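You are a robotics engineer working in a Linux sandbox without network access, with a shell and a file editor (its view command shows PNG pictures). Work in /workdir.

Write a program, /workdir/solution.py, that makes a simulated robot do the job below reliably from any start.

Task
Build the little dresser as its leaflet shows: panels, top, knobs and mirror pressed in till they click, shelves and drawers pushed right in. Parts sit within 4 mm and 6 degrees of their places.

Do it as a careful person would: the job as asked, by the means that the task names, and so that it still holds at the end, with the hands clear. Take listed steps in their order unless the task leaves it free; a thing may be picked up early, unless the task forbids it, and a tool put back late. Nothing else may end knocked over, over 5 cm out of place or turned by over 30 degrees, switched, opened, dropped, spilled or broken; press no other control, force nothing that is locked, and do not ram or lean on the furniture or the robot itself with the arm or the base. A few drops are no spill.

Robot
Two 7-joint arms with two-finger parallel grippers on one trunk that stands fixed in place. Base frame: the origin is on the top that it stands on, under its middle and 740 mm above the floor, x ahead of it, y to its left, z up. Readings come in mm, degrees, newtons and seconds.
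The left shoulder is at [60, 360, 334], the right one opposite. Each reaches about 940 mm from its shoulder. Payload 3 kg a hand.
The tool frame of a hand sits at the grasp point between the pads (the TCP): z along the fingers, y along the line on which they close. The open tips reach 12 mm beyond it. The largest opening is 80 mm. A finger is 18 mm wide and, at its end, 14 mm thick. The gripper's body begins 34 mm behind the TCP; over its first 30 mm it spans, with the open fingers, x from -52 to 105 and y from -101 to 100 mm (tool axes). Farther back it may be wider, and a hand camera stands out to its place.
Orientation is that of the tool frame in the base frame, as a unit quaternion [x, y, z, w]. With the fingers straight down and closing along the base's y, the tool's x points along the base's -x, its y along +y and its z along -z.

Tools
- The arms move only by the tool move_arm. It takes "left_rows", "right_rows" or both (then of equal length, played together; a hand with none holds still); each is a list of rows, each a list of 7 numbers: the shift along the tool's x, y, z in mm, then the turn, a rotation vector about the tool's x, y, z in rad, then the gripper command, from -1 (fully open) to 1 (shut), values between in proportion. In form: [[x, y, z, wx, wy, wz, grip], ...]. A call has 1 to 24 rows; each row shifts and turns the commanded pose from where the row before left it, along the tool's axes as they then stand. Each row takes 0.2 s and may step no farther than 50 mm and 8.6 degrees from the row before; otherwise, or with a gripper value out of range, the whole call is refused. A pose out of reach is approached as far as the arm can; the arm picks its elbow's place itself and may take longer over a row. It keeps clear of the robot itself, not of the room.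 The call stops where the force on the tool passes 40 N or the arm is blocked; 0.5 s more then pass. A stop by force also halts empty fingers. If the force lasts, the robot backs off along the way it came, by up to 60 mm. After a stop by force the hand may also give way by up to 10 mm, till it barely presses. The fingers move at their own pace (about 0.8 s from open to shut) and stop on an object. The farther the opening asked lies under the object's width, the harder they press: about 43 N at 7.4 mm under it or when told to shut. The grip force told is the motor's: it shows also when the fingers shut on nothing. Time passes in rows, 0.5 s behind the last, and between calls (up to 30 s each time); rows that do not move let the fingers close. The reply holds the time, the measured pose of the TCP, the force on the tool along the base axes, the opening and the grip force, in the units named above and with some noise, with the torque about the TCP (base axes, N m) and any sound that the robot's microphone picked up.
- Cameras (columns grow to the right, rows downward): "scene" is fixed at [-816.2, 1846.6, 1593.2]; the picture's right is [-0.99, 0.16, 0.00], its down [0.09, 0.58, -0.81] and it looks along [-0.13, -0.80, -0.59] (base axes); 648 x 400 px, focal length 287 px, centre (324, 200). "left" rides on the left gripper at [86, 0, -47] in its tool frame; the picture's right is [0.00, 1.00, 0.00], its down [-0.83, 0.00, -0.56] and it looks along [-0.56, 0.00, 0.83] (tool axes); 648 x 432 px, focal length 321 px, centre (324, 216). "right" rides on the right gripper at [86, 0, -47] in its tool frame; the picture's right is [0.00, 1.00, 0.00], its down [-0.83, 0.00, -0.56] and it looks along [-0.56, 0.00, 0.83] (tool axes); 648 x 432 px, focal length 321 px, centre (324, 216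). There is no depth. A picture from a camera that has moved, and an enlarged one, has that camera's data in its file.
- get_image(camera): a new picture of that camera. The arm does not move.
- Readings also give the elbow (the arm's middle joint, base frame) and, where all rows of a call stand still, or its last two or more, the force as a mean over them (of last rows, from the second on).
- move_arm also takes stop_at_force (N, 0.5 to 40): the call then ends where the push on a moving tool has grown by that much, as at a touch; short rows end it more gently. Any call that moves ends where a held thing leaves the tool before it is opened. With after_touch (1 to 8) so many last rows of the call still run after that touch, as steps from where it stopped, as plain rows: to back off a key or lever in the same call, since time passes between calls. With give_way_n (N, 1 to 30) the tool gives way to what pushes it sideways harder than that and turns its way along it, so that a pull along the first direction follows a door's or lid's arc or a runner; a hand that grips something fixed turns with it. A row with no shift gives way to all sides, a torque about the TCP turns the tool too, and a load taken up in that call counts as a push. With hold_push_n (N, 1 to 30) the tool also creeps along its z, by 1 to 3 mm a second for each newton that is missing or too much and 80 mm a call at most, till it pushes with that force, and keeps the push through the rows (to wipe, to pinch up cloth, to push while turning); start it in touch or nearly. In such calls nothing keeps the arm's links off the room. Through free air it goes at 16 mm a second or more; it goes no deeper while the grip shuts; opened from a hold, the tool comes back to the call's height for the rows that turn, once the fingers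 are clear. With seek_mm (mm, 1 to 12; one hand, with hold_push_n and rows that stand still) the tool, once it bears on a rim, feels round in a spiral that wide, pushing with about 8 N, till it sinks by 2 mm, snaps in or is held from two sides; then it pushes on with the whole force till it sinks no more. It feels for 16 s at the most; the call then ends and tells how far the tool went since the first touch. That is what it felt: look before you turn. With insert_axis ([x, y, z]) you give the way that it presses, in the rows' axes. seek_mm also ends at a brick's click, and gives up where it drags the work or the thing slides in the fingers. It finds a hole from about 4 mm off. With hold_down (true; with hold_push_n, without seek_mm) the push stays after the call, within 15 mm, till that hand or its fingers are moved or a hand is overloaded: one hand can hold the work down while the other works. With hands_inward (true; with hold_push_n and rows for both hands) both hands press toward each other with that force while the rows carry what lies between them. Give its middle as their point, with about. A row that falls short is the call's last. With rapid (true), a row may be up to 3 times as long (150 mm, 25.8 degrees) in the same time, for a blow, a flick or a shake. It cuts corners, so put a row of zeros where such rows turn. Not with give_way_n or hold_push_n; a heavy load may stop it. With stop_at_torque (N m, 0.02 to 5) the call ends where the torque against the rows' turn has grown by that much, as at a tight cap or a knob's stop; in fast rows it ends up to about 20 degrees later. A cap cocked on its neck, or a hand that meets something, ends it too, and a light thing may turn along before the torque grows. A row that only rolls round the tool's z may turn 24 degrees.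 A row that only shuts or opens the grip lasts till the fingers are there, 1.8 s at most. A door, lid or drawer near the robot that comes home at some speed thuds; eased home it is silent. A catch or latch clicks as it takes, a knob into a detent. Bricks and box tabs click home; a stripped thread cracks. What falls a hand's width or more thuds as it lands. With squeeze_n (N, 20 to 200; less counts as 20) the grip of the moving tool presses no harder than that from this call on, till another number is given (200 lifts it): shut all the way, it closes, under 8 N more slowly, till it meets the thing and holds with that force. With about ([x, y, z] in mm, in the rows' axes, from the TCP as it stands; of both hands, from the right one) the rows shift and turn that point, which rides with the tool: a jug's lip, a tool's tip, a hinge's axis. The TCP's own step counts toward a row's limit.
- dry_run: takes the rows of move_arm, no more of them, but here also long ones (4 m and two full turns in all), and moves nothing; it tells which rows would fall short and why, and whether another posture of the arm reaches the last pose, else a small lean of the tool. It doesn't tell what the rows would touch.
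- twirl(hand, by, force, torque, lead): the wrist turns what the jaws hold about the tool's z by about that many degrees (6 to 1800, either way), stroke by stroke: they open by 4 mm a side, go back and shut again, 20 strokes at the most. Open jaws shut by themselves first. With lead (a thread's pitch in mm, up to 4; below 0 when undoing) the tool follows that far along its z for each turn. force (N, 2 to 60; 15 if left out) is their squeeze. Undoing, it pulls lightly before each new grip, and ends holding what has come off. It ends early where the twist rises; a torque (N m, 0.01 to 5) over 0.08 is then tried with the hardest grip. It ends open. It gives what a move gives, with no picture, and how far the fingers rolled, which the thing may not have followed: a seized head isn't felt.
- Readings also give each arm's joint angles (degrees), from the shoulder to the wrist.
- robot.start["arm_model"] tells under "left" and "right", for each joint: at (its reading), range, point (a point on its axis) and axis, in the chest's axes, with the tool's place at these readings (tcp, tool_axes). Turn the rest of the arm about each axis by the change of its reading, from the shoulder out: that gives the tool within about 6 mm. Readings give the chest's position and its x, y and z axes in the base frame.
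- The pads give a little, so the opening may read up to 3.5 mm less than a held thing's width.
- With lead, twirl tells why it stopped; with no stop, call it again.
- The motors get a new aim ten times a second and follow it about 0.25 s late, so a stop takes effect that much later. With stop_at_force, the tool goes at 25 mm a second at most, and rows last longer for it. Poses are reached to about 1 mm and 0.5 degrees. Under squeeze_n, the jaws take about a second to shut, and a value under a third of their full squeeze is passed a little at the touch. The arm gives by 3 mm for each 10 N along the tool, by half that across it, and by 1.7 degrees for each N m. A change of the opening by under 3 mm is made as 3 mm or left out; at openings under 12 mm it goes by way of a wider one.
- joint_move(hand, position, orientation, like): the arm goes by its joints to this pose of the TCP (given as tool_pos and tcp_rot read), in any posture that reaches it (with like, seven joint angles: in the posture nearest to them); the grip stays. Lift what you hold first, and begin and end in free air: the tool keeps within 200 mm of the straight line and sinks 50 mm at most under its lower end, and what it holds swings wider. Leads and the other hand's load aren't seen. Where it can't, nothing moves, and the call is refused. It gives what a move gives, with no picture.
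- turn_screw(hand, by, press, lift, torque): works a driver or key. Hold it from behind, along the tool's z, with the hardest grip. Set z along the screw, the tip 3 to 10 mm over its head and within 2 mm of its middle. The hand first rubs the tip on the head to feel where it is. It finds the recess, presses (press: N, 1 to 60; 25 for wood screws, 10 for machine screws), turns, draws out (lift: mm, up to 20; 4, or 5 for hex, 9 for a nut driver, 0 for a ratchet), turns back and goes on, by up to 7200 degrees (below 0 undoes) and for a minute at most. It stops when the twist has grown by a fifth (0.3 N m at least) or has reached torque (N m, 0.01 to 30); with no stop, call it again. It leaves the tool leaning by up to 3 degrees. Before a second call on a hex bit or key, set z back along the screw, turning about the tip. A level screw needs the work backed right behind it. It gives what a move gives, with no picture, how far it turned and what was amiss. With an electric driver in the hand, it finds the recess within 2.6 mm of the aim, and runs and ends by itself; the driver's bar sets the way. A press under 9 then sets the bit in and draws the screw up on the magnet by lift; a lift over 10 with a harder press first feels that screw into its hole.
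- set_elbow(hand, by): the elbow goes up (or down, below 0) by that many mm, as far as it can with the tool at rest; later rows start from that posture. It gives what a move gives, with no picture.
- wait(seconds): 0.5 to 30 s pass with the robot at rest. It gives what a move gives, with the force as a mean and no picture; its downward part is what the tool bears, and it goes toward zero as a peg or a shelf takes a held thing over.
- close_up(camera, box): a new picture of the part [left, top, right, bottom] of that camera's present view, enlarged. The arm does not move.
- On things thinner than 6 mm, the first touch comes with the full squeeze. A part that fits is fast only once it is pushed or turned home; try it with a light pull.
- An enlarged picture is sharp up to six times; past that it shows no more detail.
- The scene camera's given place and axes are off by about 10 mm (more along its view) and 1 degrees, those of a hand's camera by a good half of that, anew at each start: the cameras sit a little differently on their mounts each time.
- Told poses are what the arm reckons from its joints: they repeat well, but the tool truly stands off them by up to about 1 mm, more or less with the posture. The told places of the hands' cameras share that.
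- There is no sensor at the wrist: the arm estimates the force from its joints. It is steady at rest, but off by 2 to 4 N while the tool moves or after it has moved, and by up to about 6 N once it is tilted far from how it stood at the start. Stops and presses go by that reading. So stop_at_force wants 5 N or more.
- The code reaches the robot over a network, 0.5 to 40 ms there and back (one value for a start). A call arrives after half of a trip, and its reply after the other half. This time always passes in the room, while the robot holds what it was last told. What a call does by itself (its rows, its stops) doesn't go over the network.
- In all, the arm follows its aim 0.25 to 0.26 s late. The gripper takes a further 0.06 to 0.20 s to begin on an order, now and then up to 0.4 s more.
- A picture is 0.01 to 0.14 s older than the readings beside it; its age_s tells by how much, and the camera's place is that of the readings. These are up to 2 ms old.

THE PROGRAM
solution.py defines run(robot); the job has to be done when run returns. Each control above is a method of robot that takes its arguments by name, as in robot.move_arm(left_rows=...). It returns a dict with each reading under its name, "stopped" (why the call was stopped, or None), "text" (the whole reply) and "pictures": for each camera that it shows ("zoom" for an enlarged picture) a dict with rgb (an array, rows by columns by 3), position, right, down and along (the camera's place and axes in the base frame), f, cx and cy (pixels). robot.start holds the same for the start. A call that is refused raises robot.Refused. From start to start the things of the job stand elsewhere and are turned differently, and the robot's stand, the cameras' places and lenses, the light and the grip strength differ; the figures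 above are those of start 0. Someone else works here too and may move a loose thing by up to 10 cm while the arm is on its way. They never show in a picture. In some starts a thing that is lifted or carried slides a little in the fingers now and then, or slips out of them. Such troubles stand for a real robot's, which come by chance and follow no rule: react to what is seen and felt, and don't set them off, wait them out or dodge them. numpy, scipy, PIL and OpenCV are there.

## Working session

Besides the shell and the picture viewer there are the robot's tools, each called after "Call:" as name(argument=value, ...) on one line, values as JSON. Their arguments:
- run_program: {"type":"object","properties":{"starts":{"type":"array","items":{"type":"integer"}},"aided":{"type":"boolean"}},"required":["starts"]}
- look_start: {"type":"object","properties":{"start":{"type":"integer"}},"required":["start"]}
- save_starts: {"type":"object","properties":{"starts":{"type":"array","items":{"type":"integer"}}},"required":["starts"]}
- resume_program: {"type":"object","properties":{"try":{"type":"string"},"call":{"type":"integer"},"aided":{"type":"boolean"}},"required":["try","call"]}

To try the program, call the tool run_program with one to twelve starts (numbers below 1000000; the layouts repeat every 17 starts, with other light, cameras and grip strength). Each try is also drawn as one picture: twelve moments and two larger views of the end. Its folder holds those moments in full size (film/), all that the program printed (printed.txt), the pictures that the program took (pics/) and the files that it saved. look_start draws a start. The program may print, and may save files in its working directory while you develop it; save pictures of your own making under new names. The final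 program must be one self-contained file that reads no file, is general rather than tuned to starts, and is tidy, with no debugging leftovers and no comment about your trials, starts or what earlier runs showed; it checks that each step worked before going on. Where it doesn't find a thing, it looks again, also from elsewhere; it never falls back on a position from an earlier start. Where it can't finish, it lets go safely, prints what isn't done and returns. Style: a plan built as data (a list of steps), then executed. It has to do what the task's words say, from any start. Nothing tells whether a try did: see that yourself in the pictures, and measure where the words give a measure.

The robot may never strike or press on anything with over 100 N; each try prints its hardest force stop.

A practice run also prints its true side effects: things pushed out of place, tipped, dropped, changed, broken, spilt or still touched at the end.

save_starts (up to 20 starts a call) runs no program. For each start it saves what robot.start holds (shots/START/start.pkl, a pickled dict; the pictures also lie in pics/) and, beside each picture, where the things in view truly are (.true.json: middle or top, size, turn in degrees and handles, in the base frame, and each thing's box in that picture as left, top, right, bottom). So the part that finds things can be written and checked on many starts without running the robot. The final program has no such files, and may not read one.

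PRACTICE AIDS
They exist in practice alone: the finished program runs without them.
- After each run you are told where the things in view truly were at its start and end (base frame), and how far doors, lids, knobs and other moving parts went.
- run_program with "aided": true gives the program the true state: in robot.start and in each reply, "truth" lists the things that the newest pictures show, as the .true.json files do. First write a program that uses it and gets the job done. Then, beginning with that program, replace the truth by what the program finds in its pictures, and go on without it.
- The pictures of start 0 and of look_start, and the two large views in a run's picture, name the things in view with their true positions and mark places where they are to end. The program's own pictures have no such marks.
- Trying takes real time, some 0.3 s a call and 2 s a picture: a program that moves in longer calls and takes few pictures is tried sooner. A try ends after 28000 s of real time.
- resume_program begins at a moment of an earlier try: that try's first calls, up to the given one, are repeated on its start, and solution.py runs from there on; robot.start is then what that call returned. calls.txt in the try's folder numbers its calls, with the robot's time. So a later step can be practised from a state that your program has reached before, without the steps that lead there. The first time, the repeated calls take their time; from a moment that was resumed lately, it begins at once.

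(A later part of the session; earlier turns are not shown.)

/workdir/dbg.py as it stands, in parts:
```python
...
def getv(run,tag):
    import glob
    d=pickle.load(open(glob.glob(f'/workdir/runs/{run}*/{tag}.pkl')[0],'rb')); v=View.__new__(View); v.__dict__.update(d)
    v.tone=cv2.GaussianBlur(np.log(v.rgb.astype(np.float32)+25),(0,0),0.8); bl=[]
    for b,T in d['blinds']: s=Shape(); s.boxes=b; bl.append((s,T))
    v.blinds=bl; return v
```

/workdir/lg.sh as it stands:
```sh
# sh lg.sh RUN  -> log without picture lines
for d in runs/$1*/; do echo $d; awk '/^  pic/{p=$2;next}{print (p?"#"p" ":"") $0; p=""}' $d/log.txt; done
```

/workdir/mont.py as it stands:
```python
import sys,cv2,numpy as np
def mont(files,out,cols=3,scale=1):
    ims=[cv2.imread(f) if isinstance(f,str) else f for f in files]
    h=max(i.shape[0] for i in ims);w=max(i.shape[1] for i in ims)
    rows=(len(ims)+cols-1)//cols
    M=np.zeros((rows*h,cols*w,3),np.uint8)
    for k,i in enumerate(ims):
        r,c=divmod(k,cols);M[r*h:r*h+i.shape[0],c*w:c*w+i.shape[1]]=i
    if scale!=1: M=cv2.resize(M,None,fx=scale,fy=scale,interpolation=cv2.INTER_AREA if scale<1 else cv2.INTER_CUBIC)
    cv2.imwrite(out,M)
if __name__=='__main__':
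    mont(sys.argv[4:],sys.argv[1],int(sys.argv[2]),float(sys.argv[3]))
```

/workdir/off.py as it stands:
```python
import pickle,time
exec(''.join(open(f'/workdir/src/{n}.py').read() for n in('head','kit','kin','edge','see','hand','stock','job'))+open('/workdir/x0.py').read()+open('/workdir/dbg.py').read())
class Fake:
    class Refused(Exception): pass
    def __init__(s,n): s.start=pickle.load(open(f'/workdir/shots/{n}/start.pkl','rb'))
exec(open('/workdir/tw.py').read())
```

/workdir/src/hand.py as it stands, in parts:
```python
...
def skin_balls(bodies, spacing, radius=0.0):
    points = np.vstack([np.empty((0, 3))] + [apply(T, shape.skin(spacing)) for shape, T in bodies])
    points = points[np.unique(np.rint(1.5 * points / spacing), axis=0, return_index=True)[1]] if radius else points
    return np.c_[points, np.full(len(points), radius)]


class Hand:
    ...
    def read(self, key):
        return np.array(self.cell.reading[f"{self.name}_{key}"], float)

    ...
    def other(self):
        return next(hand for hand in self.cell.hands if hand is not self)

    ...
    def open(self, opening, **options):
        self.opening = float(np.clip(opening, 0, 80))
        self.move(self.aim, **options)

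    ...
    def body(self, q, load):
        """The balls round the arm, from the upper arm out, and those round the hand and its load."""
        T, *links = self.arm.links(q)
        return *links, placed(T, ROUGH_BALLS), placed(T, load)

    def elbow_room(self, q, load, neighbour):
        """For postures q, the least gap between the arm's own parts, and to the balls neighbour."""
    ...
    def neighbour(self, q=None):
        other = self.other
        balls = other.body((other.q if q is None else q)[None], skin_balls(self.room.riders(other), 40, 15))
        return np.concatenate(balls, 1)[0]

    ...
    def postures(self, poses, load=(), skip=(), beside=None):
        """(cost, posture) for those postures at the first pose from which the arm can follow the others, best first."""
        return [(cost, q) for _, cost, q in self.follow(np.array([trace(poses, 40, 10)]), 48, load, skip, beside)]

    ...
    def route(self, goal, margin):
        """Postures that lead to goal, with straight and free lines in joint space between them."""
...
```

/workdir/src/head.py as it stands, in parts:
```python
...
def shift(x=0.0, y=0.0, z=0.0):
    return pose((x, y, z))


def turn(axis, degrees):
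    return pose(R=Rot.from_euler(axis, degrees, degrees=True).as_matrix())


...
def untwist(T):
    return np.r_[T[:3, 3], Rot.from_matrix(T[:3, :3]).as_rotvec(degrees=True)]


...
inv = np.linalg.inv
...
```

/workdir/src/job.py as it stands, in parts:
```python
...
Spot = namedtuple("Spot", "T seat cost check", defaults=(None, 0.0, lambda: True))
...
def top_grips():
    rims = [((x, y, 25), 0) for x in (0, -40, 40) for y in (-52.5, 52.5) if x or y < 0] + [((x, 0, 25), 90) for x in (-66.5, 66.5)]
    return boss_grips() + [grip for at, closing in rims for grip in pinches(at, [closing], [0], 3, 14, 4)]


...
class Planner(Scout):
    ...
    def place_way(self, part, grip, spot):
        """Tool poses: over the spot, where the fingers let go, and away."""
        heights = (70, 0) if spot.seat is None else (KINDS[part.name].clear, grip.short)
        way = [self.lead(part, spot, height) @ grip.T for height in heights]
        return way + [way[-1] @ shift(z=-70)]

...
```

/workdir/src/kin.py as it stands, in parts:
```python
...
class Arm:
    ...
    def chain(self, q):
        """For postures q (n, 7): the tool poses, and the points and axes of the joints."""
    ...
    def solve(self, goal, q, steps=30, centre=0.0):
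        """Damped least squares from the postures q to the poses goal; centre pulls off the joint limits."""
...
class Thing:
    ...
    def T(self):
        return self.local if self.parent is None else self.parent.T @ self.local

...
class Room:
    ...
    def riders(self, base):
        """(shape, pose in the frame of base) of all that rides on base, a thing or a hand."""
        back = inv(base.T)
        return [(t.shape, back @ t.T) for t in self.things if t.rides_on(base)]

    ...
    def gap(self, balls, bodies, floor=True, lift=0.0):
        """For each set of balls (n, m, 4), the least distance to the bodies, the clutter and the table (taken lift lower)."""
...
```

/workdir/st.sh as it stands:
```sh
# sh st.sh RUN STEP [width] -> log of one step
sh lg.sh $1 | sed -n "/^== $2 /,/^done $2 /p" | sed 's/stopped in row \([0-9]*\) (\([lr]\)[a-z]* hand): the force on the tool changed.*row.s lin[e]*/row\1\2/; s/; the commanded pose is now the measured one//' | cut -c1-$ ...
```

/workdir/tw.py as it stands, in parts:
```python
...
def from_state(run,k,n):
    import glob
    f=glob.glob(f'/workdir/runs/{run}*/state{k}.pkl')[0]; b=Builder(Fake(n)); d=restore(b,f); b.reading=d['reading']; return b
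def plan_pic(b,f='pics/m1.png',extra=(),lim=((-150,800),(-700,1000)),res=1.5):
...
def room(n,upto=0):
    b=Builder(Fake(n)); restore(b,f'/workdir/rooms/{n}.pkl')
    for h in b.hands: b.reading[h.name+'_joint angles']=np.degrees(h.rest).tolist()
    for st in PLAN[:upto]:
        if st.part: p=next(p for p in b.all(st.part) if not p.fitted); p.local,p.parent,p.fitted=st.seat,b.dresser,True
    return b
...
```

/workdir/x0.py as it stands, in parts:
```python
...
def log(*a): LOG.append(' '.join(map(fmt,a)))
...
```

```bash
cd /workdir && cat dbg.py tw.py ov.py t5.py vv.py | cut -c1-260
```

```text
def draw(view,things,scale=1):
    im=cv2.resize(view.rgb[...,::-1].copy(),None,fx=scale,fy=scale,interpolation=cv2.INTER_CUBIC)
    for k,(shape,T) in enumerate(things):
        seen,px,n,J=outline(shape,T,view,[t for j,t in enumerate(things) if j!=k])
        for p in (px+0.5)*scale-0.5: cv2.circle(im,(int(round(p[0]*16)),int(round(p[1]*16))),14,(0,0,255),-1,cv2.LINE_AA,4)
    return im
def ortho(view,T,xr,yr,res=0.2):
    X,Y=np.meshgrid(np.arange(xr[0],xr[1],res),np.arange(yr[1],yr[0],-res))
    px=view.project(apply(T,np.stack([X,Y,0*X],-1))).astype(np.float32)
    return cv2.remap(view.rgb[...,::-1].copy(),px,None,cv2.INTER_CUBIC)
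def scan(view,T,a,b,thr=0.3,wide=None):
    """edge positions along segment a->b (part frame), as coordinates"""
    a,b=np.array(a,float),np.array(b,float)
    n=int(np.linalg.norm(b-a)/0.05); P=np.linspace(a,b,n)
    offs=[np.zeros(3)] if wide is None else [s*np.array(wide) for s in np.linspace(-1,1,15)]
    t=np.mean([cv2.remap(view.tone,view.project(apply(T,P+o))[None].astype(np.float32),None,cv2.INTER_CUBIC)[0] for o in offs],0)
    px=np.linalg.norm(np.diff(view.project(apply(T,P)),axis=0),axis=1).mean(); k=max(1,int(1/px))
    g=np.r_[np.zeros(k),np.linalg.norm(t[2*k:]-t[:-2*k],axis=1),np.zeros(k)]
    from scipy.signal import find_peaks
    pk=find_peaks(g,height=thr*0.1,prominence=thr*0.05)[0]; ax=np.abs(b-a).argmax()
    return [(round(float(P[i,ax]),2),round(float(g[i]),2)) for i in pk]
def tune(build,par,groups,spread=(1.5,1.5,1.5,.7,.7,.7),rounds=4,sig=2.0):
    """groups: list of (T, views, others). returns tuned parameters and poses"""
    names=list(par); x0=np.array([par[k] for k in names],float); x=x0.copy(); Ts=[g[0] for g in groups]
    for r in range(rounds):
        S=build(**dict(zip(names,x))); n=len(S.points)
        D=[]
        for i in range(len(x)):
            for e in (1e-3,-1e-3):
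                P=build(**dict(zip(names,x+e*np.eye(len(x))[i]))).points
                if len(P)==n: D.append((P-S.points)/e); break
        D=np.array(D); rows=[]
        for gi,(g,T) in enumerate(zip(groups,Ts)):
            for v in g[1]:
                seen,px,nr,J=outline(S,T,v,g[2]); s,at=v.edges(px,nr,7); w=(4,2.5,1.5,1,1,1)[r]
                m=s*np.exp(-.5*(at/w/1.5)**2); k=np.arange(len(seen)),m.argmax(1)
                Jp=np.array([((v.project(apply(T,S.points[seen]+0.01*d[seen]))-px)*nr).sum(1)*100 for d in D]).T
                Jg=np.zeros((len(seen),6*len(groups))); Jg[:,6*gi:6*gi+6]=J*np.array(spread)
                rows.append(np.c_[Jp*sig,Jg,at[k],m[k]])
        A=np.vstack(rows); J,gap,m=A[:,:-2],A[:,-2],A[:,-1]; st_=np.zeros(J.shape[1])
        for _ in range(5):
            ww=m/(1+((gap-J@st_)/w)**2); H=J.T@(J*ww[:,None])+np.eye(J.shape[1]); st_=np.linalg.solve(H,J.T@(ww*gap))
        x=x+sig*st_[:len(x)]; Ts=[T@twist(st_[len(x)+6*i:len(x)+6*i+6]*np.array(spread)) for i,T in enumerate(Ts)]
    sd=sig*np.sqrt(np.diag(inv(H)))[:len(x)]
    print(' '.join(f'{k}={a:.2f}±{b:.2f}' for k,a,b in zip(names,x,sd)),'score',round(m.mean(),2))
    return build(**dict(zip(names,x))),Ts
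def why(h,poses,load=(),skip=()):
    arm,poses=h.arm,trace(poses,40,10)
    q,good=arm.solve(poses[-1],h.rng.uniform(arm.lo,arm.hi,(200,7)),40,0.3); q=q[good]
    way=[q[np.unique(np.rint(q/0.2),axis=0,return_index=True)[1]]]; n=[len(way[0])]
    for goal in poses[-2::-1]:
        if len(way[0]):
            q,good=arm.solve(goal,way[0],6); good&=(np.abs(q-way[0]).max(1)<0.5)&(arm.slack(q)>4); last=way[0]; way=[s[good] for s in [q]+way]; n.append(int(good.sum()))
            if not good.any(): print('   died at',np.round(np.degrees(q[np.argmax(arm.slack(last))])))
    print(h.name,n)
    if len(way[0]):
        q,shape=np.concatenate(way),(len(way),-1); balls=np.concatenate(arm.links(q)[2:],1)
        print('   room',h.room.gap(balls,h.room.bodies([h,*skip])).reshape(shape).min(0)[:8],'own',h.elbow_room(q,skin_balls(load,40,10),h.neighbour(h.other.rest)).reshape(shape).min(0)[:8],'noload',h.elbow_room(q,np.empty((0,4)),h.neighbour(h.other.rest)).res
def getv(run,tag):
    import glob
    d=pickle.load(open(glob.glob(f'/workdir/runs/{run}*/{tag}.pkl')[0],'rb')); v=View.__new__(View); v.__dict__.update(d)
    v.tone=cv2.GaussianBlur(np.log(v.rgb.astype(np.float32)+25),(0,0),0.8); bl=[]
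    for b,T in d['blinds']: s=Shape(); s.boxes=b; bl.append((s,T))
    v.blinds=bl; return v
# room from truth (development only)
def truth_world(c,truth):
    W={}; cnt={}
    def add(n,s,T,par=None):
        W[n]=Thing(n,s,T,W.get(par)); c.room.things.append(W[n])
    g=lambda s:[t for t in truth if t['name']==s]
    P=lambda t,a=0:shift(*t['centre'][:2])@turn('z',t['yaw']+a)
    add('plinth',PLINTH,P(g('dresser plinth')[0])); add('top',TOP,P(g('dresser top')[0]))
    b=g('back panel')[0]; add('block',PANEL_BLOCK,P(b)@shift(y=-102.5))
    add('back',BACK,shift(0,102.5,19),'block'); add('side0',SIDE,shift(0,61.5,19),'block'); add('side1',SIDE,shift(0,20.5,19),'block')
    add('mirror',MIRROR,shift(0,-102.5,19),'block'); add('shelf0',SHELF,shift(0,-20.5,5),'block'); add('shelf1',SHELF,shift(0,-61.5,5),'block')
    for k,t in enumerate(g('little drawer')): add(f'drawer{k}',DRAWER,P(t)@turn('x',90)@shift(z=44.35))
    add('kb',KNOB_BLOCK,P(g('knob block')[0]))
    for k,t in enumerate(g('drawer knob')): add(f'knob{k}',KNOB,P(t)@(shift(z=17) if t['tilt']<30 else shift(z=8)@turn('x',90)@shift(z=-3.6)))
    for k,t in enumerate(truth):
        if 'leaflet' in t['name']: add(f'leaflet{k}',LEAFLET,P(t))
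        elif any(s in t['name'] for s in('tray','divider','cup','ball','column')):
            sz=t['size']
            if 'tray' in t['name']: add(f'c{k}',Shape().solid(span(85),span(60),(0,30)),P(t))
            else: add(f'c{k}',Shape().solid(span(sz[0]/2),span(sz[1]/2),(0,t['foot_top_z'][1])),P(t))
    return W
class FakeD:
    class Refused(Exception): pass
    def __init__(s,n):
        from vd import data
        s.d=data(n); s.start=s.d['start']
def dview(d,tag,mount=np.eye(4),tint=None):
    p=d['pics'][tag]; l=p['last']; h=p['hand']; T=pose(l[h+'_tool_pos'],Rot.from_quat(l[h+'_tcp_rot']).as_matrix())
    told=told_pose(p); cam=inv(pose(d['start'][h+'_tool_pos'],Rot.from_quat(d['start'][h+'_tcp_rot']).as_matrix()))@told_pose(d['start']['pictures'][h]); told[:3,3]=T[:3,3]-told[:3,:3]@inv(cam)[:3,3]
    v=View(p,told,mount,[(FINGER,T@turn('z',a)@shift(y=l[h+'_grip_width']/2)) for a in(0,180)],tint); v.tool=T; v.width=l[h+'_grip_width']; return v
def survey_views(d,M={'l':np.eye(4),'r':np.eye(4)}):
    out=[]
    for s,tags in(('l',('lS0','lS1','lS2')),('r',('rS0','rS1'))):
        vs=[dview(d,t,M[s]) for t in tags if t in d['pics']]; t=table_tint(vs)
        for v in vs: v.tint=t
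        out+=vs
    return out
def from_state(run,k,n):
    import glob
    f=glob.glob(f'/workdir/runs/{run}*/state{k}.pkl')[0]; b=Builder(Fake(n)); d=restore(b,f); b.reading=d['reading']; return b
def plan_pic(b,f='pics/m1.png',extra=(),lim=((-150,800),(-700,1000)),res=1.5):
    W,H=int((lim[1][1]-lim[1][0])/res),int((lim[0][1]-lim[0][0])/res); im=np.full((H,W,3),235,np.uint8)
    px=lambda p:np.c_[(lim[1][1]-p[:,1])/res,(lim[0][1]-p[:,0])/res].astype(np.int32)
    for z,col in((2,(190,190,190)),(9,(150,150,150))):
        for i,j in np.argwhere(b.room.clutter[:,:,z]<=0): cv2.circle(im,tuple(map(int,px(np.array([[Room.CORNER[0]+5*i,Room.CORNER[1]+5*j]]))[0])),2,col,-1)
    for s,T,col in [(t.shape,t.T,(0,0,200) if t.root is b.dresser else (120,60,0)) for t in b.room.things]+[(s,T,(0,160,0)) for s,T in extra]:
        for box in s.boxes: cv2.polylines(im,[cv2.convexHull(px(apply(T,list(itertools.product(*box.T)))))],True,col,1)
    for h in b.hands:
        for r in (100,400,650): cv2.circle(im,tuple(map(int,px(h.arm.points[:1])[0])),int(r/res),(0,200,200),1)
    if f: cv2.imwrite(f,im)
    return im
def room(n,upto=0):
    b=Builder(Fake(n)); restore(b,f'/workdir/rooms/{n}.pkl')
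    for h in b.hands: b.reading[h.name+'_joint angles']=np.degrees(h.rest).tolist()
    for st in PLAN[:upto]:
        if st.part: p=next(p for p in b.all(st.part) if not p.fitted); p.local,p.parent,p.fitted=st.seat,b.dresser,True
    return b
def vroom(n):
    b=Builder(Fake(n)); restore(b,f'/workdir/rooms/v{n}.pkl')
    for h in b.hands: b.reading[h.name+'_joint angles']=np.degrees(h.rest).tolist()
    return b
def pick_table(b,part):
    out=[]
    for g in KINDS[part.name].grips:
        way=b.pick_way(part,g,b.lift(part))
        if min(T[2,3]+20 for T in way)<0 or way[0][2,2]>-0.2: continue
        h=b.hands[0]; s1=h.fits(way[:2],g.opening,[part.root]); s2=h.fits(way[1:],g.opening,[part.root],skip=[part])
        out.append(f"{np.degrees(np.arccos(-way[0][2,2])):.0f}:{min(s1,s2):.0f}"+(''.join(h.name[0].upper() for h in b.hands if h.postures(way,b.load(part,g))) if min(s1,s2)>0 else ''))
    print(part.name,part.T[:3,3],' '.join(out))
def best_picks(b,part,n=5):
    out=[]
    for g in b.grips_of(part):
        way=b.pick_way(part,g,b.lift(part))
        if way[0][2,2]>-0.2: continue
        h=b.hands[0]; s=min(h.fits(way[:2],g.opening,[part.root]),h.fits(way[1:],g.opening,[part.root],skip=[part])); out.append((s,g,way))
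    out.sort(key=lambda x:-x[0])
    print(part.name,part.T[:3,3],sum(s>0 for s,_,_ in out),'fit;',' '.join(f"{np.degrees(np.arccos(-w[0][2,2])):.0f}:{s:.1f}"+(''.join(h.name[0].upper() for h in b.hands if h.postures(w,b.load(part,g))) if s>0 else '') for s,g,w in out[:n])); return out
# python3 ov.py cols scale RUN:N[:raw]...  -> overlay of the model as it was before each picture's fit
exec(open('off.py').read())
import sys
from mont import mont
ims=[]
for a in sys.argv[3:]:
    run,n,*names=a.split(':'); v=getv(run.replace('_','_start'),f'v{int(n):03d}')
    things=[(SHAPES[m],T) for m,T in v.model if m!='leaflet' and m in SHAPES]
    ims.append(v.rgb[...,::-1].copy() if names==['raw'] else draw(v,things))
mont(ims,'pics/m1.png',int(sys.argv[1]),float(sys.argv[2]))
# python3 t5.py RUN_START:state:part ...
exec(open('off.py').read())
from mont import mont
import sys
ims=[]
for a in sys.argv[1:]:
    run,k,name=a.split(':'); n=int(run.split('_')[1]); b=from_state(run.replace('_','_start'),int(k),n%17); b.room.assume(False); print(a)
    for p in b.loose(name): o=best_picks(b,p,5)
    im=plan_pic(b,None,res=2,lim=((0,700),(-420,420))); cv2.putText(im,str(n),(5,20),0,.7,(0,0,0),2); ims.append(im)
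mont(ims,'pics/m1.png',3,1)
import pickle,sys,glob
from mont import mont
ims=[pickle.load(open(f,'rb'))['rgb'][...,::-1] for t in sys.argv[4:] for f in sorted(glob.glob(f'runs/{sys.argv[1]}*/{t}.pkl'))]
mont(ims,'pics/m1.png',int(sys.argv[2]),float(sys.argv[3]))
```

```bash
cd /workdir && sh st.sh 038_start23 4 200 | head -40; for n in 20 21 22 23 24; do echo "== $n"; grep -c REFUSED runs/038_start$n/printed.txt; grep REFUSED runs/038_start$n/printed.txt | cut -c1-420 | head -3; done
```

```text
== 4 press the top on
carry top right 13.37 [40.0 -52.5 25.0 180.0 0.0 0.0] [120.0 140.0 0.0 0.0 0.0 90.0]
#39 measure top 0.88 [-0.2 0.9 0.2 -0.0 0.0 -0.1]
grip top right 2.70 [0.0 0.6 0.1 0.0 -0.1 0.2]
TROUBLE the right arm found no free way
#40 in hand top 0.75 [-0.5 -0.0 0.4 -0.4 -0.5 0.1]
carry top right 4.71 [40.6 -52.6 25.3 -179.6 -0.1 -0.6] [120.0 140.0 0.0 0.0 0.0 90.0]
TROUBLE the right arm found no free way
#41 in hand top 0.78 [0.1 -0.1 -0.2 -0.2 -0.0 -0.1]
carry top right 4.70 [40.4 -52.6 25.1 -179.4 0.1 -0.7] [120.0 140.0 0.0 0.0 0.0 90.0]
TROUBLE the right arm found no free way
#42 in hand top 0.79 [0.1 -0.1 -0.1 -0.1 -0.0 -0.1]
carry top right 4.66 [40.4 -52.7 25.0 -179.2 0.2 -0.7] [120.0 140.0 0.0 0.0 0.0 90.0]
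TROUBLE the right arm found no free way
#43 in hand top 0.80 [0.1 -0.0 -0.1 -0.1 -0.0 -0.1]
carry top right 4.61 [40.3 -52.7 24.9 -179.2 0.3 -0.8] [120.0 140.0 0.0 0.0 0.0 90.0]
TROUBLE the right arm found no free way
#44 in hand top 0.81 [0.1 0.0 -0.1 -0.0 0.1 -0.0]
carry top right 4.62 [40.2 -52.7 24.8 -179.1 0.3 -0.6] [120.0 140.0 0.0 0.0 0.0 90.0]
TROUBLE the right arm found no free way
#45 in hand top 0.80 [-0.0 -0.0 0.0 -0.0 -0.0 -0.0]
carry top right 4.61 [40.2 -52.7 24.8 -179.1 0.4 -0.7] [120.0 140.0 0.0 0.0 0.0 90.0]
TROUBLE the right arm found no free way
done 4 False clock 229.70 cpu 124.25
== 20
1
REFUSED joint_move it found no way there; nothing moved {'hand': 'right', 'position': [278.63, 70.12, 249.79], 'orientation': [0.73, -0.56, -0.3, -0.23], 'like': [37.61, -10.65, 21.24, 149.09, 83.15, 34.31, -115.71]} [[-3.0, -50.0, 1.0, 115.0, 1.0, 110.0, -170.0], [30.0, -1.0, 3.0, 156.0, 94.0, 36.0, 38.0]]
== 21
6
REFUSED joint_move it found no way there; nothing moved {'hand': 'left', 'position': [450.1, 392.75, 111.25], 'orientation': [0.18, 0.97, 0.1, 0.09], 'like': [-1.09, 1.91, -10.89, 160.03, -57.52, 7.6, 23.87]} [[-4.0, 7.0, -11.0, 161.0, -133.0, -22.0, 30.0], [2.0, -50.0, -1.0, 115.0, -0.0, 110.0, -139.0]]
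REFUSED joint_move it found no way there; nothing moved {'hand': 'left', 'position': [292.8, 158.09, 183.9], 'orientation': [0.5, 0.87, 0.0, -0.0], 'like': [-71.54, 87.15, 102.63, 163.99, -77.01, 90.74, 32.73]} [[-63.0, 69.0, 98.0, 148.0, -57.0, 93.0, 29.0], [2.0, -50.0, -1.0, 115.0, -0.0, 110.0, -139.0]]
REFUSED joint_move it found no way there; nothing moved {'hand': 'left', 'position': [292.8, 158.09, 183.9], 'orientation': [0.5, 0.87, 0.0, -0.0], 'like': [-71.54, 87.15, 102.63, 163.99, -77.01, 90.74, 32.73]} [[-82.0, 57.0, 112.0, 166.0, -62.0, 63.0, 24.0], [2.0, -50.0, -1.0, 115.0, -0.0, 110.0, -139.0]]
== 22
1
REFUSED joint_move it found no way there; nothing moved {'hand': 'left', 'position': [324.94, 456.35, 161.71], 'orientation': [0.07, 0.93, -0.08, -0.34], 'like': [56.75, -6.18, -73.92, 148.68, -10.44, 74.87, -17.35]} [[55.0, 16.0, -87.0, 147.0, 6.0, 94.0, -8.0], [-0.0, -50.0, 0.0, 115.0, 0.0, 110.0, 22.0]]
== 23
0
== 24
6
REFUSED joint_move it found no way there; nothing moved {'hand': 'right', 'position': [289.6, -360.03, 638.91], 'orientation': [0.27, 0.96, 0.01, 0.04], 'like': [0.0, -50.0, 0.0, 115.0, 0.0, 110.0, 31.8]} [[-6.0, -24.0, 1.0, 136.0, 0.0, 68.0, -5.0], [13.0, -16.0, 3.0, 101.0, -1.0, 92.0, 32.0]]
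REFUSED joint_move it found no way there; nothing moved {'hand': 'left', 'position': [234.19, 116.79, 190.0], 'orientation': [-0.42, 0.91, 0.0, 0.0], 'like': [-60.33, 85.75, 104.7, 165.43, -74.72, 89.55, -204.41]} [[-42.0, 68.0, 98.0, 154.0, -54.0, 93.0, -182.0], [-1.0, -50.0, 0.0, 115.0, 1.0, 110.0, 60.0]]
REFUSED joint_move it found no way there; nothing moved {'hand': 'left', 'position': [234.19, 116.79, 190.0], 'orientation': [-0.42, 0.91, 0.0, 0.0], 'like': [-60.33, 85.75, 104.7, 165.43, -74.72, 89.55, -204.41]} [[-42.0, 68.0, 98.0, 154.0, -54.0, 93.0, -182.0], [-1.0, -50.0, 0.0, 115.0, 1.0, 110.0, 60.0]]
```

```bash
cd /workdir && cat > t1.py <<'E'
exec(open('off.py').read())
b=from_state('038_start23',5,23%17); h=b.hands[1]; part=h.held
print(np.degrees(h.q),np.degrees(h.other.q),untwist(h.T))
b.grips[h]=top_grips()[-5]
spot=Spot(shift(120,140)@turn('z',90))
way=b.place_way(part,b.grips[h]._replace(T=inv(part.local)),spot); ps=h.postures(way,b.room.riders(h))
load, bodies, nb = skin_balls(b.room.riders(h), 30, 8), b.room.bodies([h]), h.neighbour()
for c,q in [(0,h.q)]+ps[:4]:
    balls=np.concatenate(h.body(q[None],load)[1:],1)
    print(c,np.degrees(q),b.room.gap(balls,bodies),h.elbow_room(q[None],load,nb),[None if r is None else len(r) for r in (h.route(q,m) for m in (30,18,10,5))])
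plan_pic(b)
E
python3 t1.py; for n in 20 21 22 24; do grep -B3 -A3 "no free way" runs/038_start$n/log.txt | grep -v pic | cut -c1-150 | head -8; done
```

```text
[  56.9   66.7   26.6   52.2  -26.8   66.  -126.1] [  0.2 -50.   -0.1 115.   -0.1 110.   -8.2] [323.7  382.5   95.5  175.47  40.13   0.18]
0 [  56.9   66.7   26.6   52.2  -26.8   66.  -126.1] [45.] [28.52] [2, 2, 2, 2]
2.4806104280046384 [  46.71   26.83   29.97  126.09  -23.12   32.19 -175.97] [12.89] [20.41] [None, None, 3, None]
2.5874093847002815 [  59.1    24.3    18.08  126.68  -12.66   30.49 -183.14] [12.88] [20.41] [None, None, None, None]
2.6108394933331156 [  30.38   33.71   46.19  124.61  -39.45   37.3  -165.26] [12.89] [20.41] [None, None, None, None]
2.6406304883606873 [  26.88   36.08   49.86  124.15  -43.55   39.16 -162.74] [12.89] [20.41] [None, None, None, 4]
measure plinth 0.81 [0.1 -0.1 0.2 -0.0 0.0 -0.1]
grip plinth right 45.90 [-0.0 0.2 0.3 -0.0 -0.0 -0.1]
tipped [-1.4 2.9 1.3]
TROUBLE the right arm found no free way
done 6 True clock 345.60 cpu 3.36
== 7 slide shelf 1 in
carry shelf right 3.74 [0.0 0.0 76.0 0.0 180.0 0.0] False
TROUBLE the right arm found no free way
measure drawer 0.69 [0.7 0.3 0.0 0.0 0.1 -0.1]
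carry drawer left 9.82 [25.0 18.5 5.0 0.0 180.0 0.0] False
TROUBLE the left arm found no free way
carry drawer left 9.48 [25.0 18.5 5.0 0.0 180.0 0.0] False
measure drawer 0.90 [-0.6 -0.6 0.3 -0.0 -0.0 0.3]
measure plinth 0.83 [0.4 -0.2 0.3 -0.1 0.0 -0.1]
grip plinth right 45.90 [0.2 -0.1 0.6 -0.0 0.1 -0.0]
tipped [-4.6 -2.1 0.9]
TROUBLE the right arm found no free way
done 6 True clock 364.10 cpu 3.22
== 7 slide shelf 1 in
carry shelf left 4.78 [0.0 0.0 76.0 0.0 180.0 0.0] False
TROUBLE the right arm found no free way
TROUBLE the left arm found no free way
```

```bash
cd /workdir && cat >> t1.py <<'E'
q=ps[0][1]; arm=h.arm; ends=np.array([h.q,q]); T=arm.chain(ends)[0]
def cl(q):
    u,l,w,hd,ld=h.body(q,load)
    print(' room',[b.room.gap(x,bodies).round().tolist() for x in (l,w,hd,ld)],'own',h.elbow_room(q,load,nb).round())
R=[arm.solve(shift(z=z)@T,ends)[0] for z in (0,60,140,250)]
cl(np.array([r[1] for r in R])); cl(np.array([r[0] for r in R])); cl(np.linspace(R[2][0],R[2][1],8)); cl(np.linspace(R[3][0],R[3][1],8))
print([(t.name,t.T[:2,3].round()) for t in b.room.things[2:] if t.parent is None])
E
python3 t1.py | tail -5
```

```text
 room [[45.0, 45.0, 45.0, 45.0], [45.0, 45.0, 45.0, 45.0], [13.0, 45.0, 45.0, 45.0], [36.0, 43.0, 45.0, 45.0]] own [ 20. -12. -25. -13.]
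 room [[45.0, 45.0, 45.0, 45.0], [45.0, 45.0, 45.0, 45.0], [45.0, 45.0, 45.0, 45.0], [45.0, 45.0, 45.0, 45.0]] own [ 29.  28.  52. -31.]
 room [[45.0, 45.0, 45.0, 45.0, 45.0, 45.0, 45.0, 45.0], [45.0, 45.0, 45.0, 45.0, 45.0, 45.0, 45.0, 45.0], [45.0, 45.0, 45.0, 45.0, 45.0, 45.0, 45.0, 45.0], [45.0, 45.0, 45.0, 45.0, 45.0, 45.0, 45.0, 45.0]] own [ 52.  16.  -2. -38. -37. -61. -53. -25.]
 room [[45.0, 45.0, 45.0, 45.0, 45.0, 45.0, 45.0, 45.0], [45.0, 45.0, 45.0, 45.0, 45.0, 45.0, 45.0, 45.0], [45.0, 45.0, 45.0, 45.0, 45.0, 45.0, 45.0, 45.0], [45.0, 45.0, 45.0, 45.0, 45.0, 45.0, 45.0, 45.0]] own [-31. -42. -56. -71. -58. -35. -55. -13.]
[('leaflet', array([626.,  30.])), ('leaflet', array([ 644., -594.])), ('leaflet', array([458., 849.])), ('plinth', array([296., 138.])), ('drawer', array([252.,  25.])), ('drawer', array([425.,  30.])), ('drawer', array([ 261., -119.])), ('knob block', array([ 421., -137.])), ('panel block', array([496., 396.]))]
```

View /workdir/pics/m1.png

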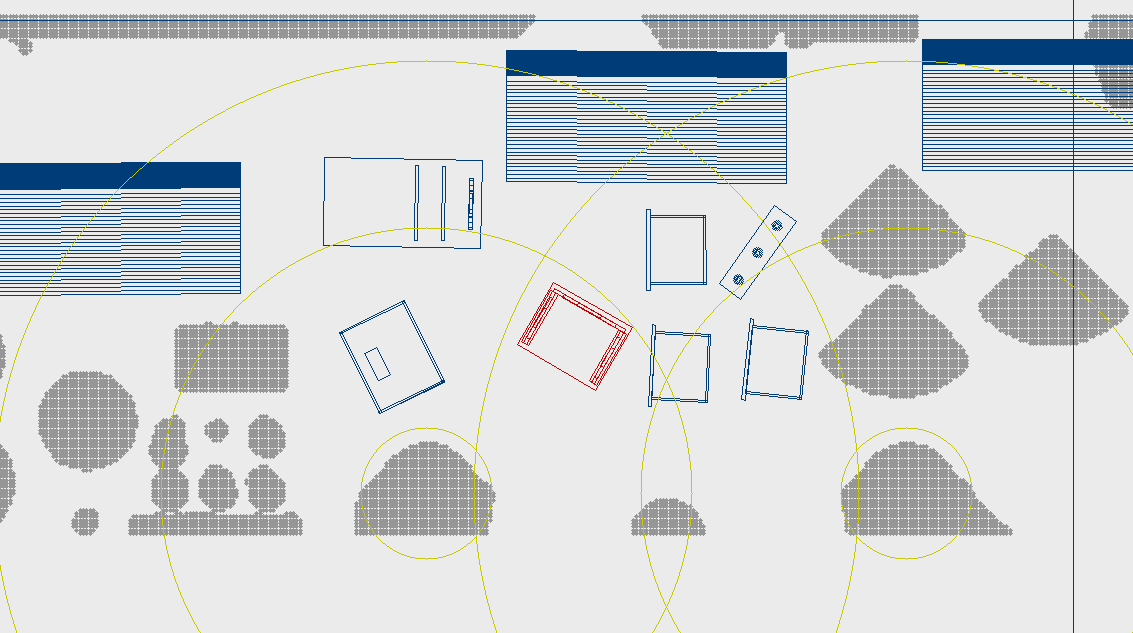

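```bash
cd /workdir && sh st.sh 038_start30 17 150 | head -60; cat > t2.py <<'E'
import glob,re,collections
D=collections.defaultdict(list)
for f in glob.glob('runs/03[78]*/log.txt'):
    L=open(f).read().split('\n'); name=None
    for i,l in enumerate(L):
        if l.startswith('carry'): name=l.split()[1]
        if l.startswith('  press') and 'snap' in l: D[name].append(float(L[i-1].split()[2]) if L[i-1].startswith('  press') else 0)
for k,v in D.items(): print(k,sorted(round(x) for x in v))
E
python3 t2.py
```

```text
== 17 press the mirror in
carry mirror right 6.47 [0.0 0.0 62.0 173.9 0.0 46.6] False
#116 measure panel block 0.80 [-0.1 -0.3 0.1 0.0 -0.0 -0.0]
adjust mirror 0.84 [-0.0 0.0 -0.0 0.1 -0.0 -0.0]
grip mirror right 5.60 [-0.2 0.2 0.8 0.1 -0.2 0.1]
#117 measure plinth 0.86 [-5.3 0.4 0.2 0.0 -0.0 -0.1]
#118 in hand mirror 0.86 [0.0 0.1 -0.2 -0.0 -0.0 0.1]
#119 in hand mirror 0.85 [-9.7 0.7 2.4 0.1 -0.7 0.4]
TROUBLE the mirror has slid in the fingers
#120 in hand mirror 0.88 [-0.6 0.1 0.1 0.1 -0.1 -0.0]
carry mirror right 3.37 [7.9 0.9 68.5 173.3 0.6 47.5] False
#121 measure plinth 0.83 [-0.6 -0.2 -0.4 0.0 0.0 0.1]
#122 in hand mirror 0.84 [-0.9 -0.1 3.2 0.0 0.3 0.0]
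#123 in hand mirror 0.88 [-0.3 -0.0 0.2 -0.0 -0.0 0.1]
measure plinth 0.82 [0.1 0.0 -0.1 0.0 0.0 0.0]
entered True 5.86 [-2.0 0.5 -0.3]
  press 7.76 -1.00 []
  press 6.96 0.50 []
  press 6.96 5.70 []
  press 6.96 9.40 []
  press 6.96 14.90 []
  press 6.96 18.00 []
  press 6.86 23.90 []
  press 6.76 26.80 []
  press 6.66 32.40 []
  press 6.66 35.50 []
  STOP 1125.30 stopped in row 1 (right hand): the force on the tool passed its limit at 43 N (); the commande None [-53.6 -17.2 102.7 132.3 68.2 37.6 
  press 6.66 1.90 []
  press 6.66 6.20 []
  press 6.56 9.50 []
  press 6.46 14.90 []
  press 6.36 17.70 []
  press 6.46 23.90 []
  press 6.46 27.10 []
  press 6.36 32.80 []
  press 6.26 35.80 []
  STOP 1132.20 stopped in row 1 (right hand): the force on the tool passed its limit at 41 N (); the commande None [-54.4 -17.1 103.1 132.1 69.0 38.1 
  press 7.36 4.80 []
  press 7.26 8.30 []
  press 7.16 14.10 []
  press 7.16 16.90 []
  press 7.06 22.80 []
  press 7.16 26.00 []
  press 6.96 31.30 []
  press 6.36 33.50 []
  press 6.16 36.60 []
in 0.10 []
#124 measure plinth 0.59 [2.7 0.5 0.4 -0.0 0.0 -0.2]
adjust mirror 0.23 [0.3 -0.2 0.1 -0.3 0.1 0.0]
  STOP 1156.20 row7l 8 [29.0 -14.3 9.8 142.4 2.8 51.7 -143.7] [405.6 81.7 280.1 -179.9 0.7 -0.2] [1.4 2.7 1.8]
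  press 18.61 2.90 []
  press 18.61 6.50 []
  press 18.61 6.80 []
  press 18.51 12.80 []
  press 18.71 14.50 []
  press 18.71 18.10 []
  press 18.51 20.20 []
  press 18.51 24.70 []
  press 18.51 26.40 []
  press 18.21 30.00 []
back [12, 12, 13, 13, 15, 16, 18, 18, 18, 19, 19, 22, 22]
side [9, 10, 10, 12, 12, 12, 12, 12, 13, 13, 13, 13, 13, 13, 13, 13, 14, 14, 14, 14, 14, 14, 14, 15, 15, 16]
top [14, 17, 18, 18, 18, 19, 20, 20, 20, 21, 22, 22]
knob [0, 0, 0, 0, 0, 0, 4, 5, 6, 6, 6, 6, 7, 8, 8, 8, 8]
mirror [16, 17, 19, 19]
```

```bash
cd /workdir && python3 ov.py 2 0.9 038_30:122 038_30:123 038_30:124:raw 038_30:125:raw; for n in 19 20 26; do sh st.sh 038_start$n 17 100 | grep -v "^#.*in hand\|measure" | tr '\n' ';' | cut -c1-500; echo; done
```

```text
== 17 press the mirror in;carry mirror right 4.81 [0.0 0.0 72.0 180.0 0.0 0.0] False;adjust mirror 0.77 [0.0 0.6 0.0 0.4 0.0 -0.3];grip mirror right 5.60 [-0.0 0.5 0.4 -0.0 0.1 0.0];  STOP 1130.10 row5r 8 [57.3 3.5 3.0 126.6 -1.7 51.7 -27.9] [325.5 99.2 251.0 125.3 -127.1 2.5] [1.1;entered False 12.12 [1.1 1.9 0.9];  STOP 1138.80 row5r 8 [56.7 3.5 3.5 126.5 -1.7 51.7 -27.9] [326.3 98.9 250.8 125.4 -127.2 2.3] [1.2;entered False 11.93 [1.2 1.1 1.4];  STOP 1147.00 stopped in row 2 (right hand): it

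== 17 press the mirror in;carry mirror left 4.65 [0.0 0.0 62.0 -0.0 -165.0 -0.0] False;adjust mirror 0.72 [-0.0 0.0 0.0 -0.0 -0.0 0.0];grip mirror left 5.40 [-0.2 0.4 0.4 0.1 -0.1 -0.2];entered True 6.00 [-2.4 -2.5 -1.4];  press 8.10 2.60 [];  press 7.90 7.00 [];  press 7.80 9.00 [];  press 7.80 11.40 [];  press 7.60 16.60 [];  press 7.50 19.40 [];  press 6.80 22.30 ['heard: snap'];in 0.90 ['heard: snap'];done 17 True clock 1020.20 cpu 2.77;

== 17 press the mirror in;carry mirror left 3.88 [0.0 0.0 62.0 0.0 180.0 0.0] False;adjust mirror 0.74 [-0.1 0.0 0.0 0.0 -0.0 0.0];grip mirror left 5.70 [0.2 0.0 0.1 0.3 0.1 0.4];entered True 5.91 [-1.3 1.2 -0.4];  press 8.11 0.00 [];  press 7.81 4.50 [];  press 7.81 7.70 [];  press 7.71 10.20 [];  press 7.71 14.80 [];  press 7.71 17.20 [];  press 6.71 20.50 ['heard: snap'];in 0.81 ['heard: snap'];done 17 True clock 1130.70 cpu 2.16;
```

View /workdir/pics/m1.png

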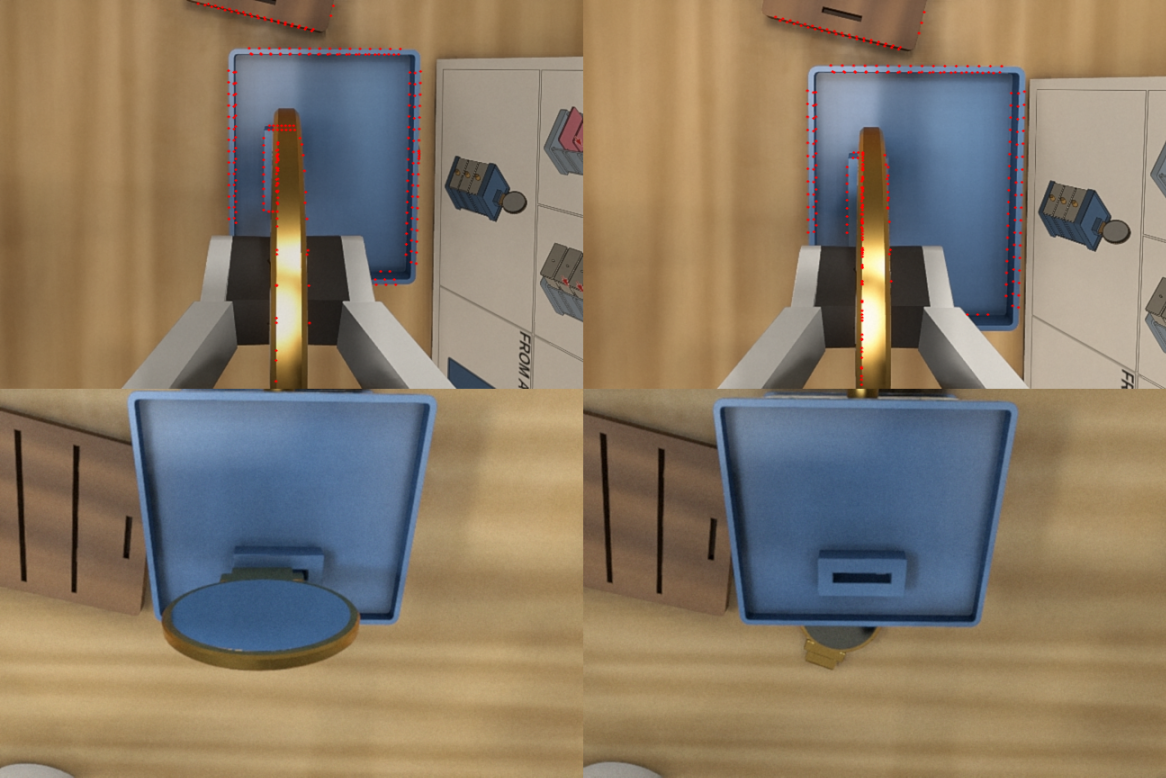

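```bash
cd /workdir && cat > t1.py <<'E'
exec(open('off.py').read())
from mont import mont
ims=[]
for n in (118,119,122,123):
    v=getv('038_start30',f'v{n:03d}'); T=[T for m,T in v.model if m=='mirror'][0]; tool=v.blinds[0][1]
    print(n,v.f,untwist(inv(tool)@T),untwist(inv(tool)@v.T)[:3])
    # render in the base camera frame
    k=900/v.f; M=np.array([[k,0,300-k*v.centre[0]],[0,k,420-k*v.centre[1]]]); ims.append(cv2.warpAffine(v.rgb[...,::-1].copy(),M,(600,900),flags=cv2.INTER_CUBIC)[100:,150:450])
mont(ims,'pics/m1.png',4,1)
E
python3 t1.py
```

```text
118 453.0 [ -30.62   -2.8    52.99 -173.94   -0.    -46.32] [ 91.74  -3.81 -54.77]
119 420.1 [-30.64  -2.72  52.8  173.92   0.14  46.35] [ 91.76  -3.98 -54.73]
122 491.6 [ -41.68   -2.38   54.88 -173.34   -0.6   -47.46] [ 91.59  -3.73 -55.02]
123 459.0 [ -42.27   -2.51   58.31 -173.44   -0.62  -46.93] [ 91.7   -3.98 -54.83]
```

View /workdir/pics/m1.png

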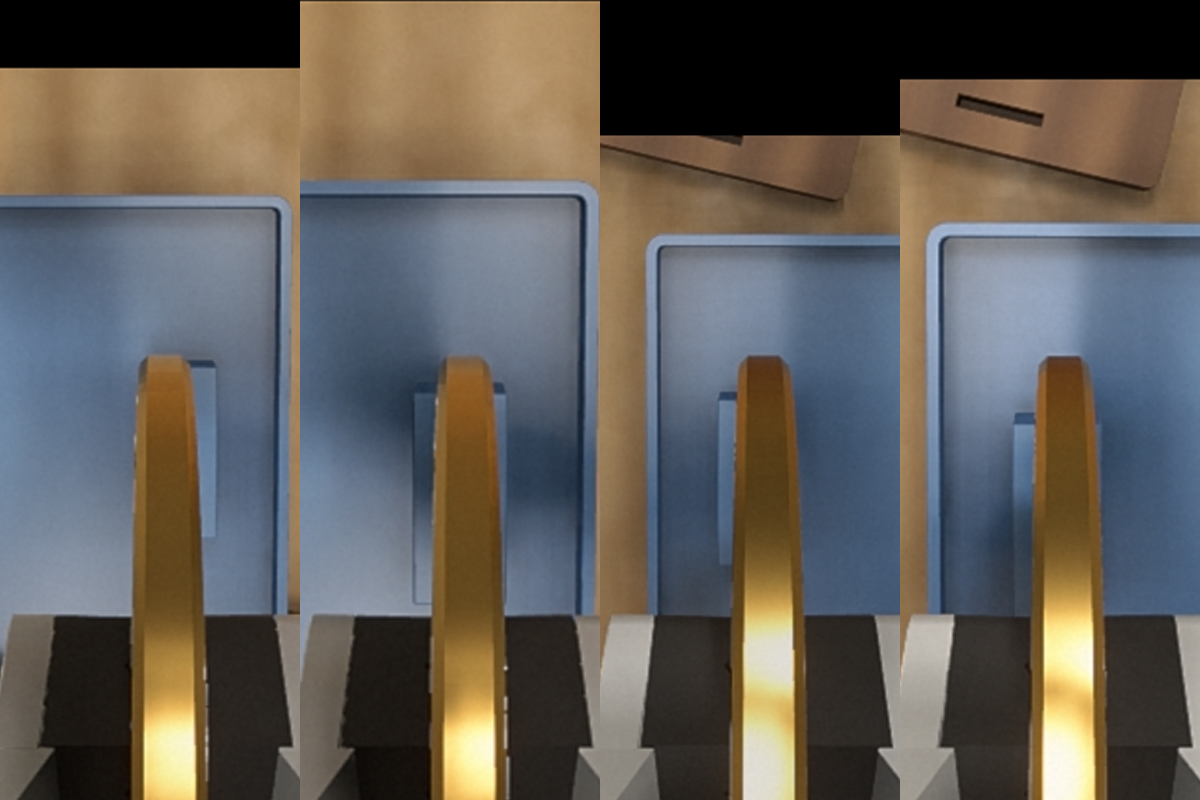

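```bash
cd /workdir && for k in 12 13 14; do sh st.sh 038_start21 $k 130 | grep -v "^  press" ; done | head -70
```

```text
== 12 press knob 1 in
carry knob left 4.81 [0.0 0.0 15.0 -166.3 -68.9 -0.0] False
#156 measure knob block 0.52 [1.0 -0.5 0.0 -0.0 -0.0 0.0]
adjust knob 0.75 [-0.1 0.6 -0.1 -0.1 0.1 -0.0]
grip knob left 14.80 [-0.2 0.5 -0.6 -0.0 -0.5 -0.0]
#157 measure plinth 0.61 [0.0 -0.1 0.1 -0.0 0.0 -0.2]
#158 in hand knob 0.70 [0.0 0.2 0.1 0.0 0.7 0.0]
#159 in hand knob 0.61 [-0.0 0.0 -0.0 0.0 -0.1 -0.0]
measure plinth 0.64 [-0.1 0.0 -0.1 0.0 0.0 -0.1]
entered True 2.07 [-0.1 -0.8 4.5]
in 0.67 ['heard: snap']
done 12 True clock 1055.40 cpu 6.19
== 13 press knob 2 in
carry knob right 12.40 [0.0 6.5 4.0 61.5 -80.2 80.2] [322.0 116.5 8.0 29.6 -110.4 -110.4]
#160 measure knob 0.91 [0.5 -1.4 0.1 -0.0 0.0 -0.1]
grip knob right 0.00 [-0.5 -0.5 0.7 0.2 -0.1 -0.3]
TROUBLE the knob is not between the fingers
carry knob right 9.52 [0.0 9.0 4.0 54.3 -54.3 77.6] [300.0 156.0 8.0 0.0 127.3 127.3]
#161 measure knob 0.01 [-0.1 -0.1 -0.0 0.0 -0.0 1.6]
measure knob 0.01 [5.4 6.4 0.0 -0.0 0.0 -41.6]
TROUBLE the knob is not where it was
#163 knob? [393.8 111.9 8.0] 0 0.74 [0.0 1.0 0.0]
carry knob right 11.72 [-0.0 9.0 9.0 83.7 -83.7 58.6] [380.0 96.0 8.0 0.0 127.3 127.3]
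#164 measure knob 0.81 [0.4 -1.1 0.3 0.0 0.0 -0.4]
grip knob right 14.80 [-0.1 -0.4 0.8 -0.1 -0.1 -0.2]
#165 in hand knob 0.82 [0.5 -0.1 -1.5 0.0 -1.5 -0.1]
set down [0.8 0.8 0.2 0.2 -0.2 -0.0]
#166 knob now 0.77 [0.2 0.0 -1.0 0.0 -0.6 -0.0]
measure knob 0.81 [0.0 0.3 0.2 0.0 -0.0 0.1]
carry knob left 7.70 [0.0 8.2 13.3 90.7 90.7 -52.4] False
#167 measure knob 0.80 [0.5 1.0 -0.0 -0.0 0.0 0.5]
grip knob left 14.50 [0.5 0.2 0.5 0.5 -0.4 -0.1]
#168 measure plinth 0.80 [0.3 1.0 0.6 0.1 0.0 -0.1]
#169 in hand knob 0.84 [-0.2 0.1 -0.3 -0.1 -0.1 0.1]
#170 in hand knob 0.83 [-0.0 -0.0 -0.0 0.0 0.1 -0.0]
measure plinth 0.76 [-0.2 -0.4 -0.0 0.0 0.0 -0.0]
entered True 1.29 [2.5 -4.4 4.3]
in 2.58 []
#171 measure plinth 0.66 [0.2 -0.7 -0.1 0.0 0.0 0.1]
adjust knob 0.76 [-0.0 0.5 -1.1 -0.1 -0.0 -0.0]
pushed 0.85 ['heard: snap']
#172 adjust knob 0.70 [0.0 -0.3 0.0 0.0 -0.1 0.0]
done 13 True clock 1201.00 cpu 15.52
== 14 press knob 3 in
carry knob right 12.65 [0.0 6.5 4.0 84.9 -35.2 35.2] [317.2 117.2 8.0 41.8 100.8 100.8]
#173 measure knob 0.76 [0.3 -2.0 -0.1 -0.0 0.0 -0.2]
grip knob right 14.80 [-0.8 -0.2 0.0 0.3 0.4 -0.2]
#175 in hand knob 0.67 [-4.0 -0.0 1.8 -0.0 70.5 -0.0]
TROUBLE the knob has slid in the fingers
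#177 in hand knob 0.68 [-0.4 -0.0 0.3 -0.0 0.4 -0.0]
TROUBLE no grip gets the knob to its place
#179 in hand knob 0.58 [0.2 -0.0 -0.2 0.0 -0.5 -0.0]
TROUBLE no grip gets the knob to its place
done 14 False clock 1231.90 cpu 6.09
```

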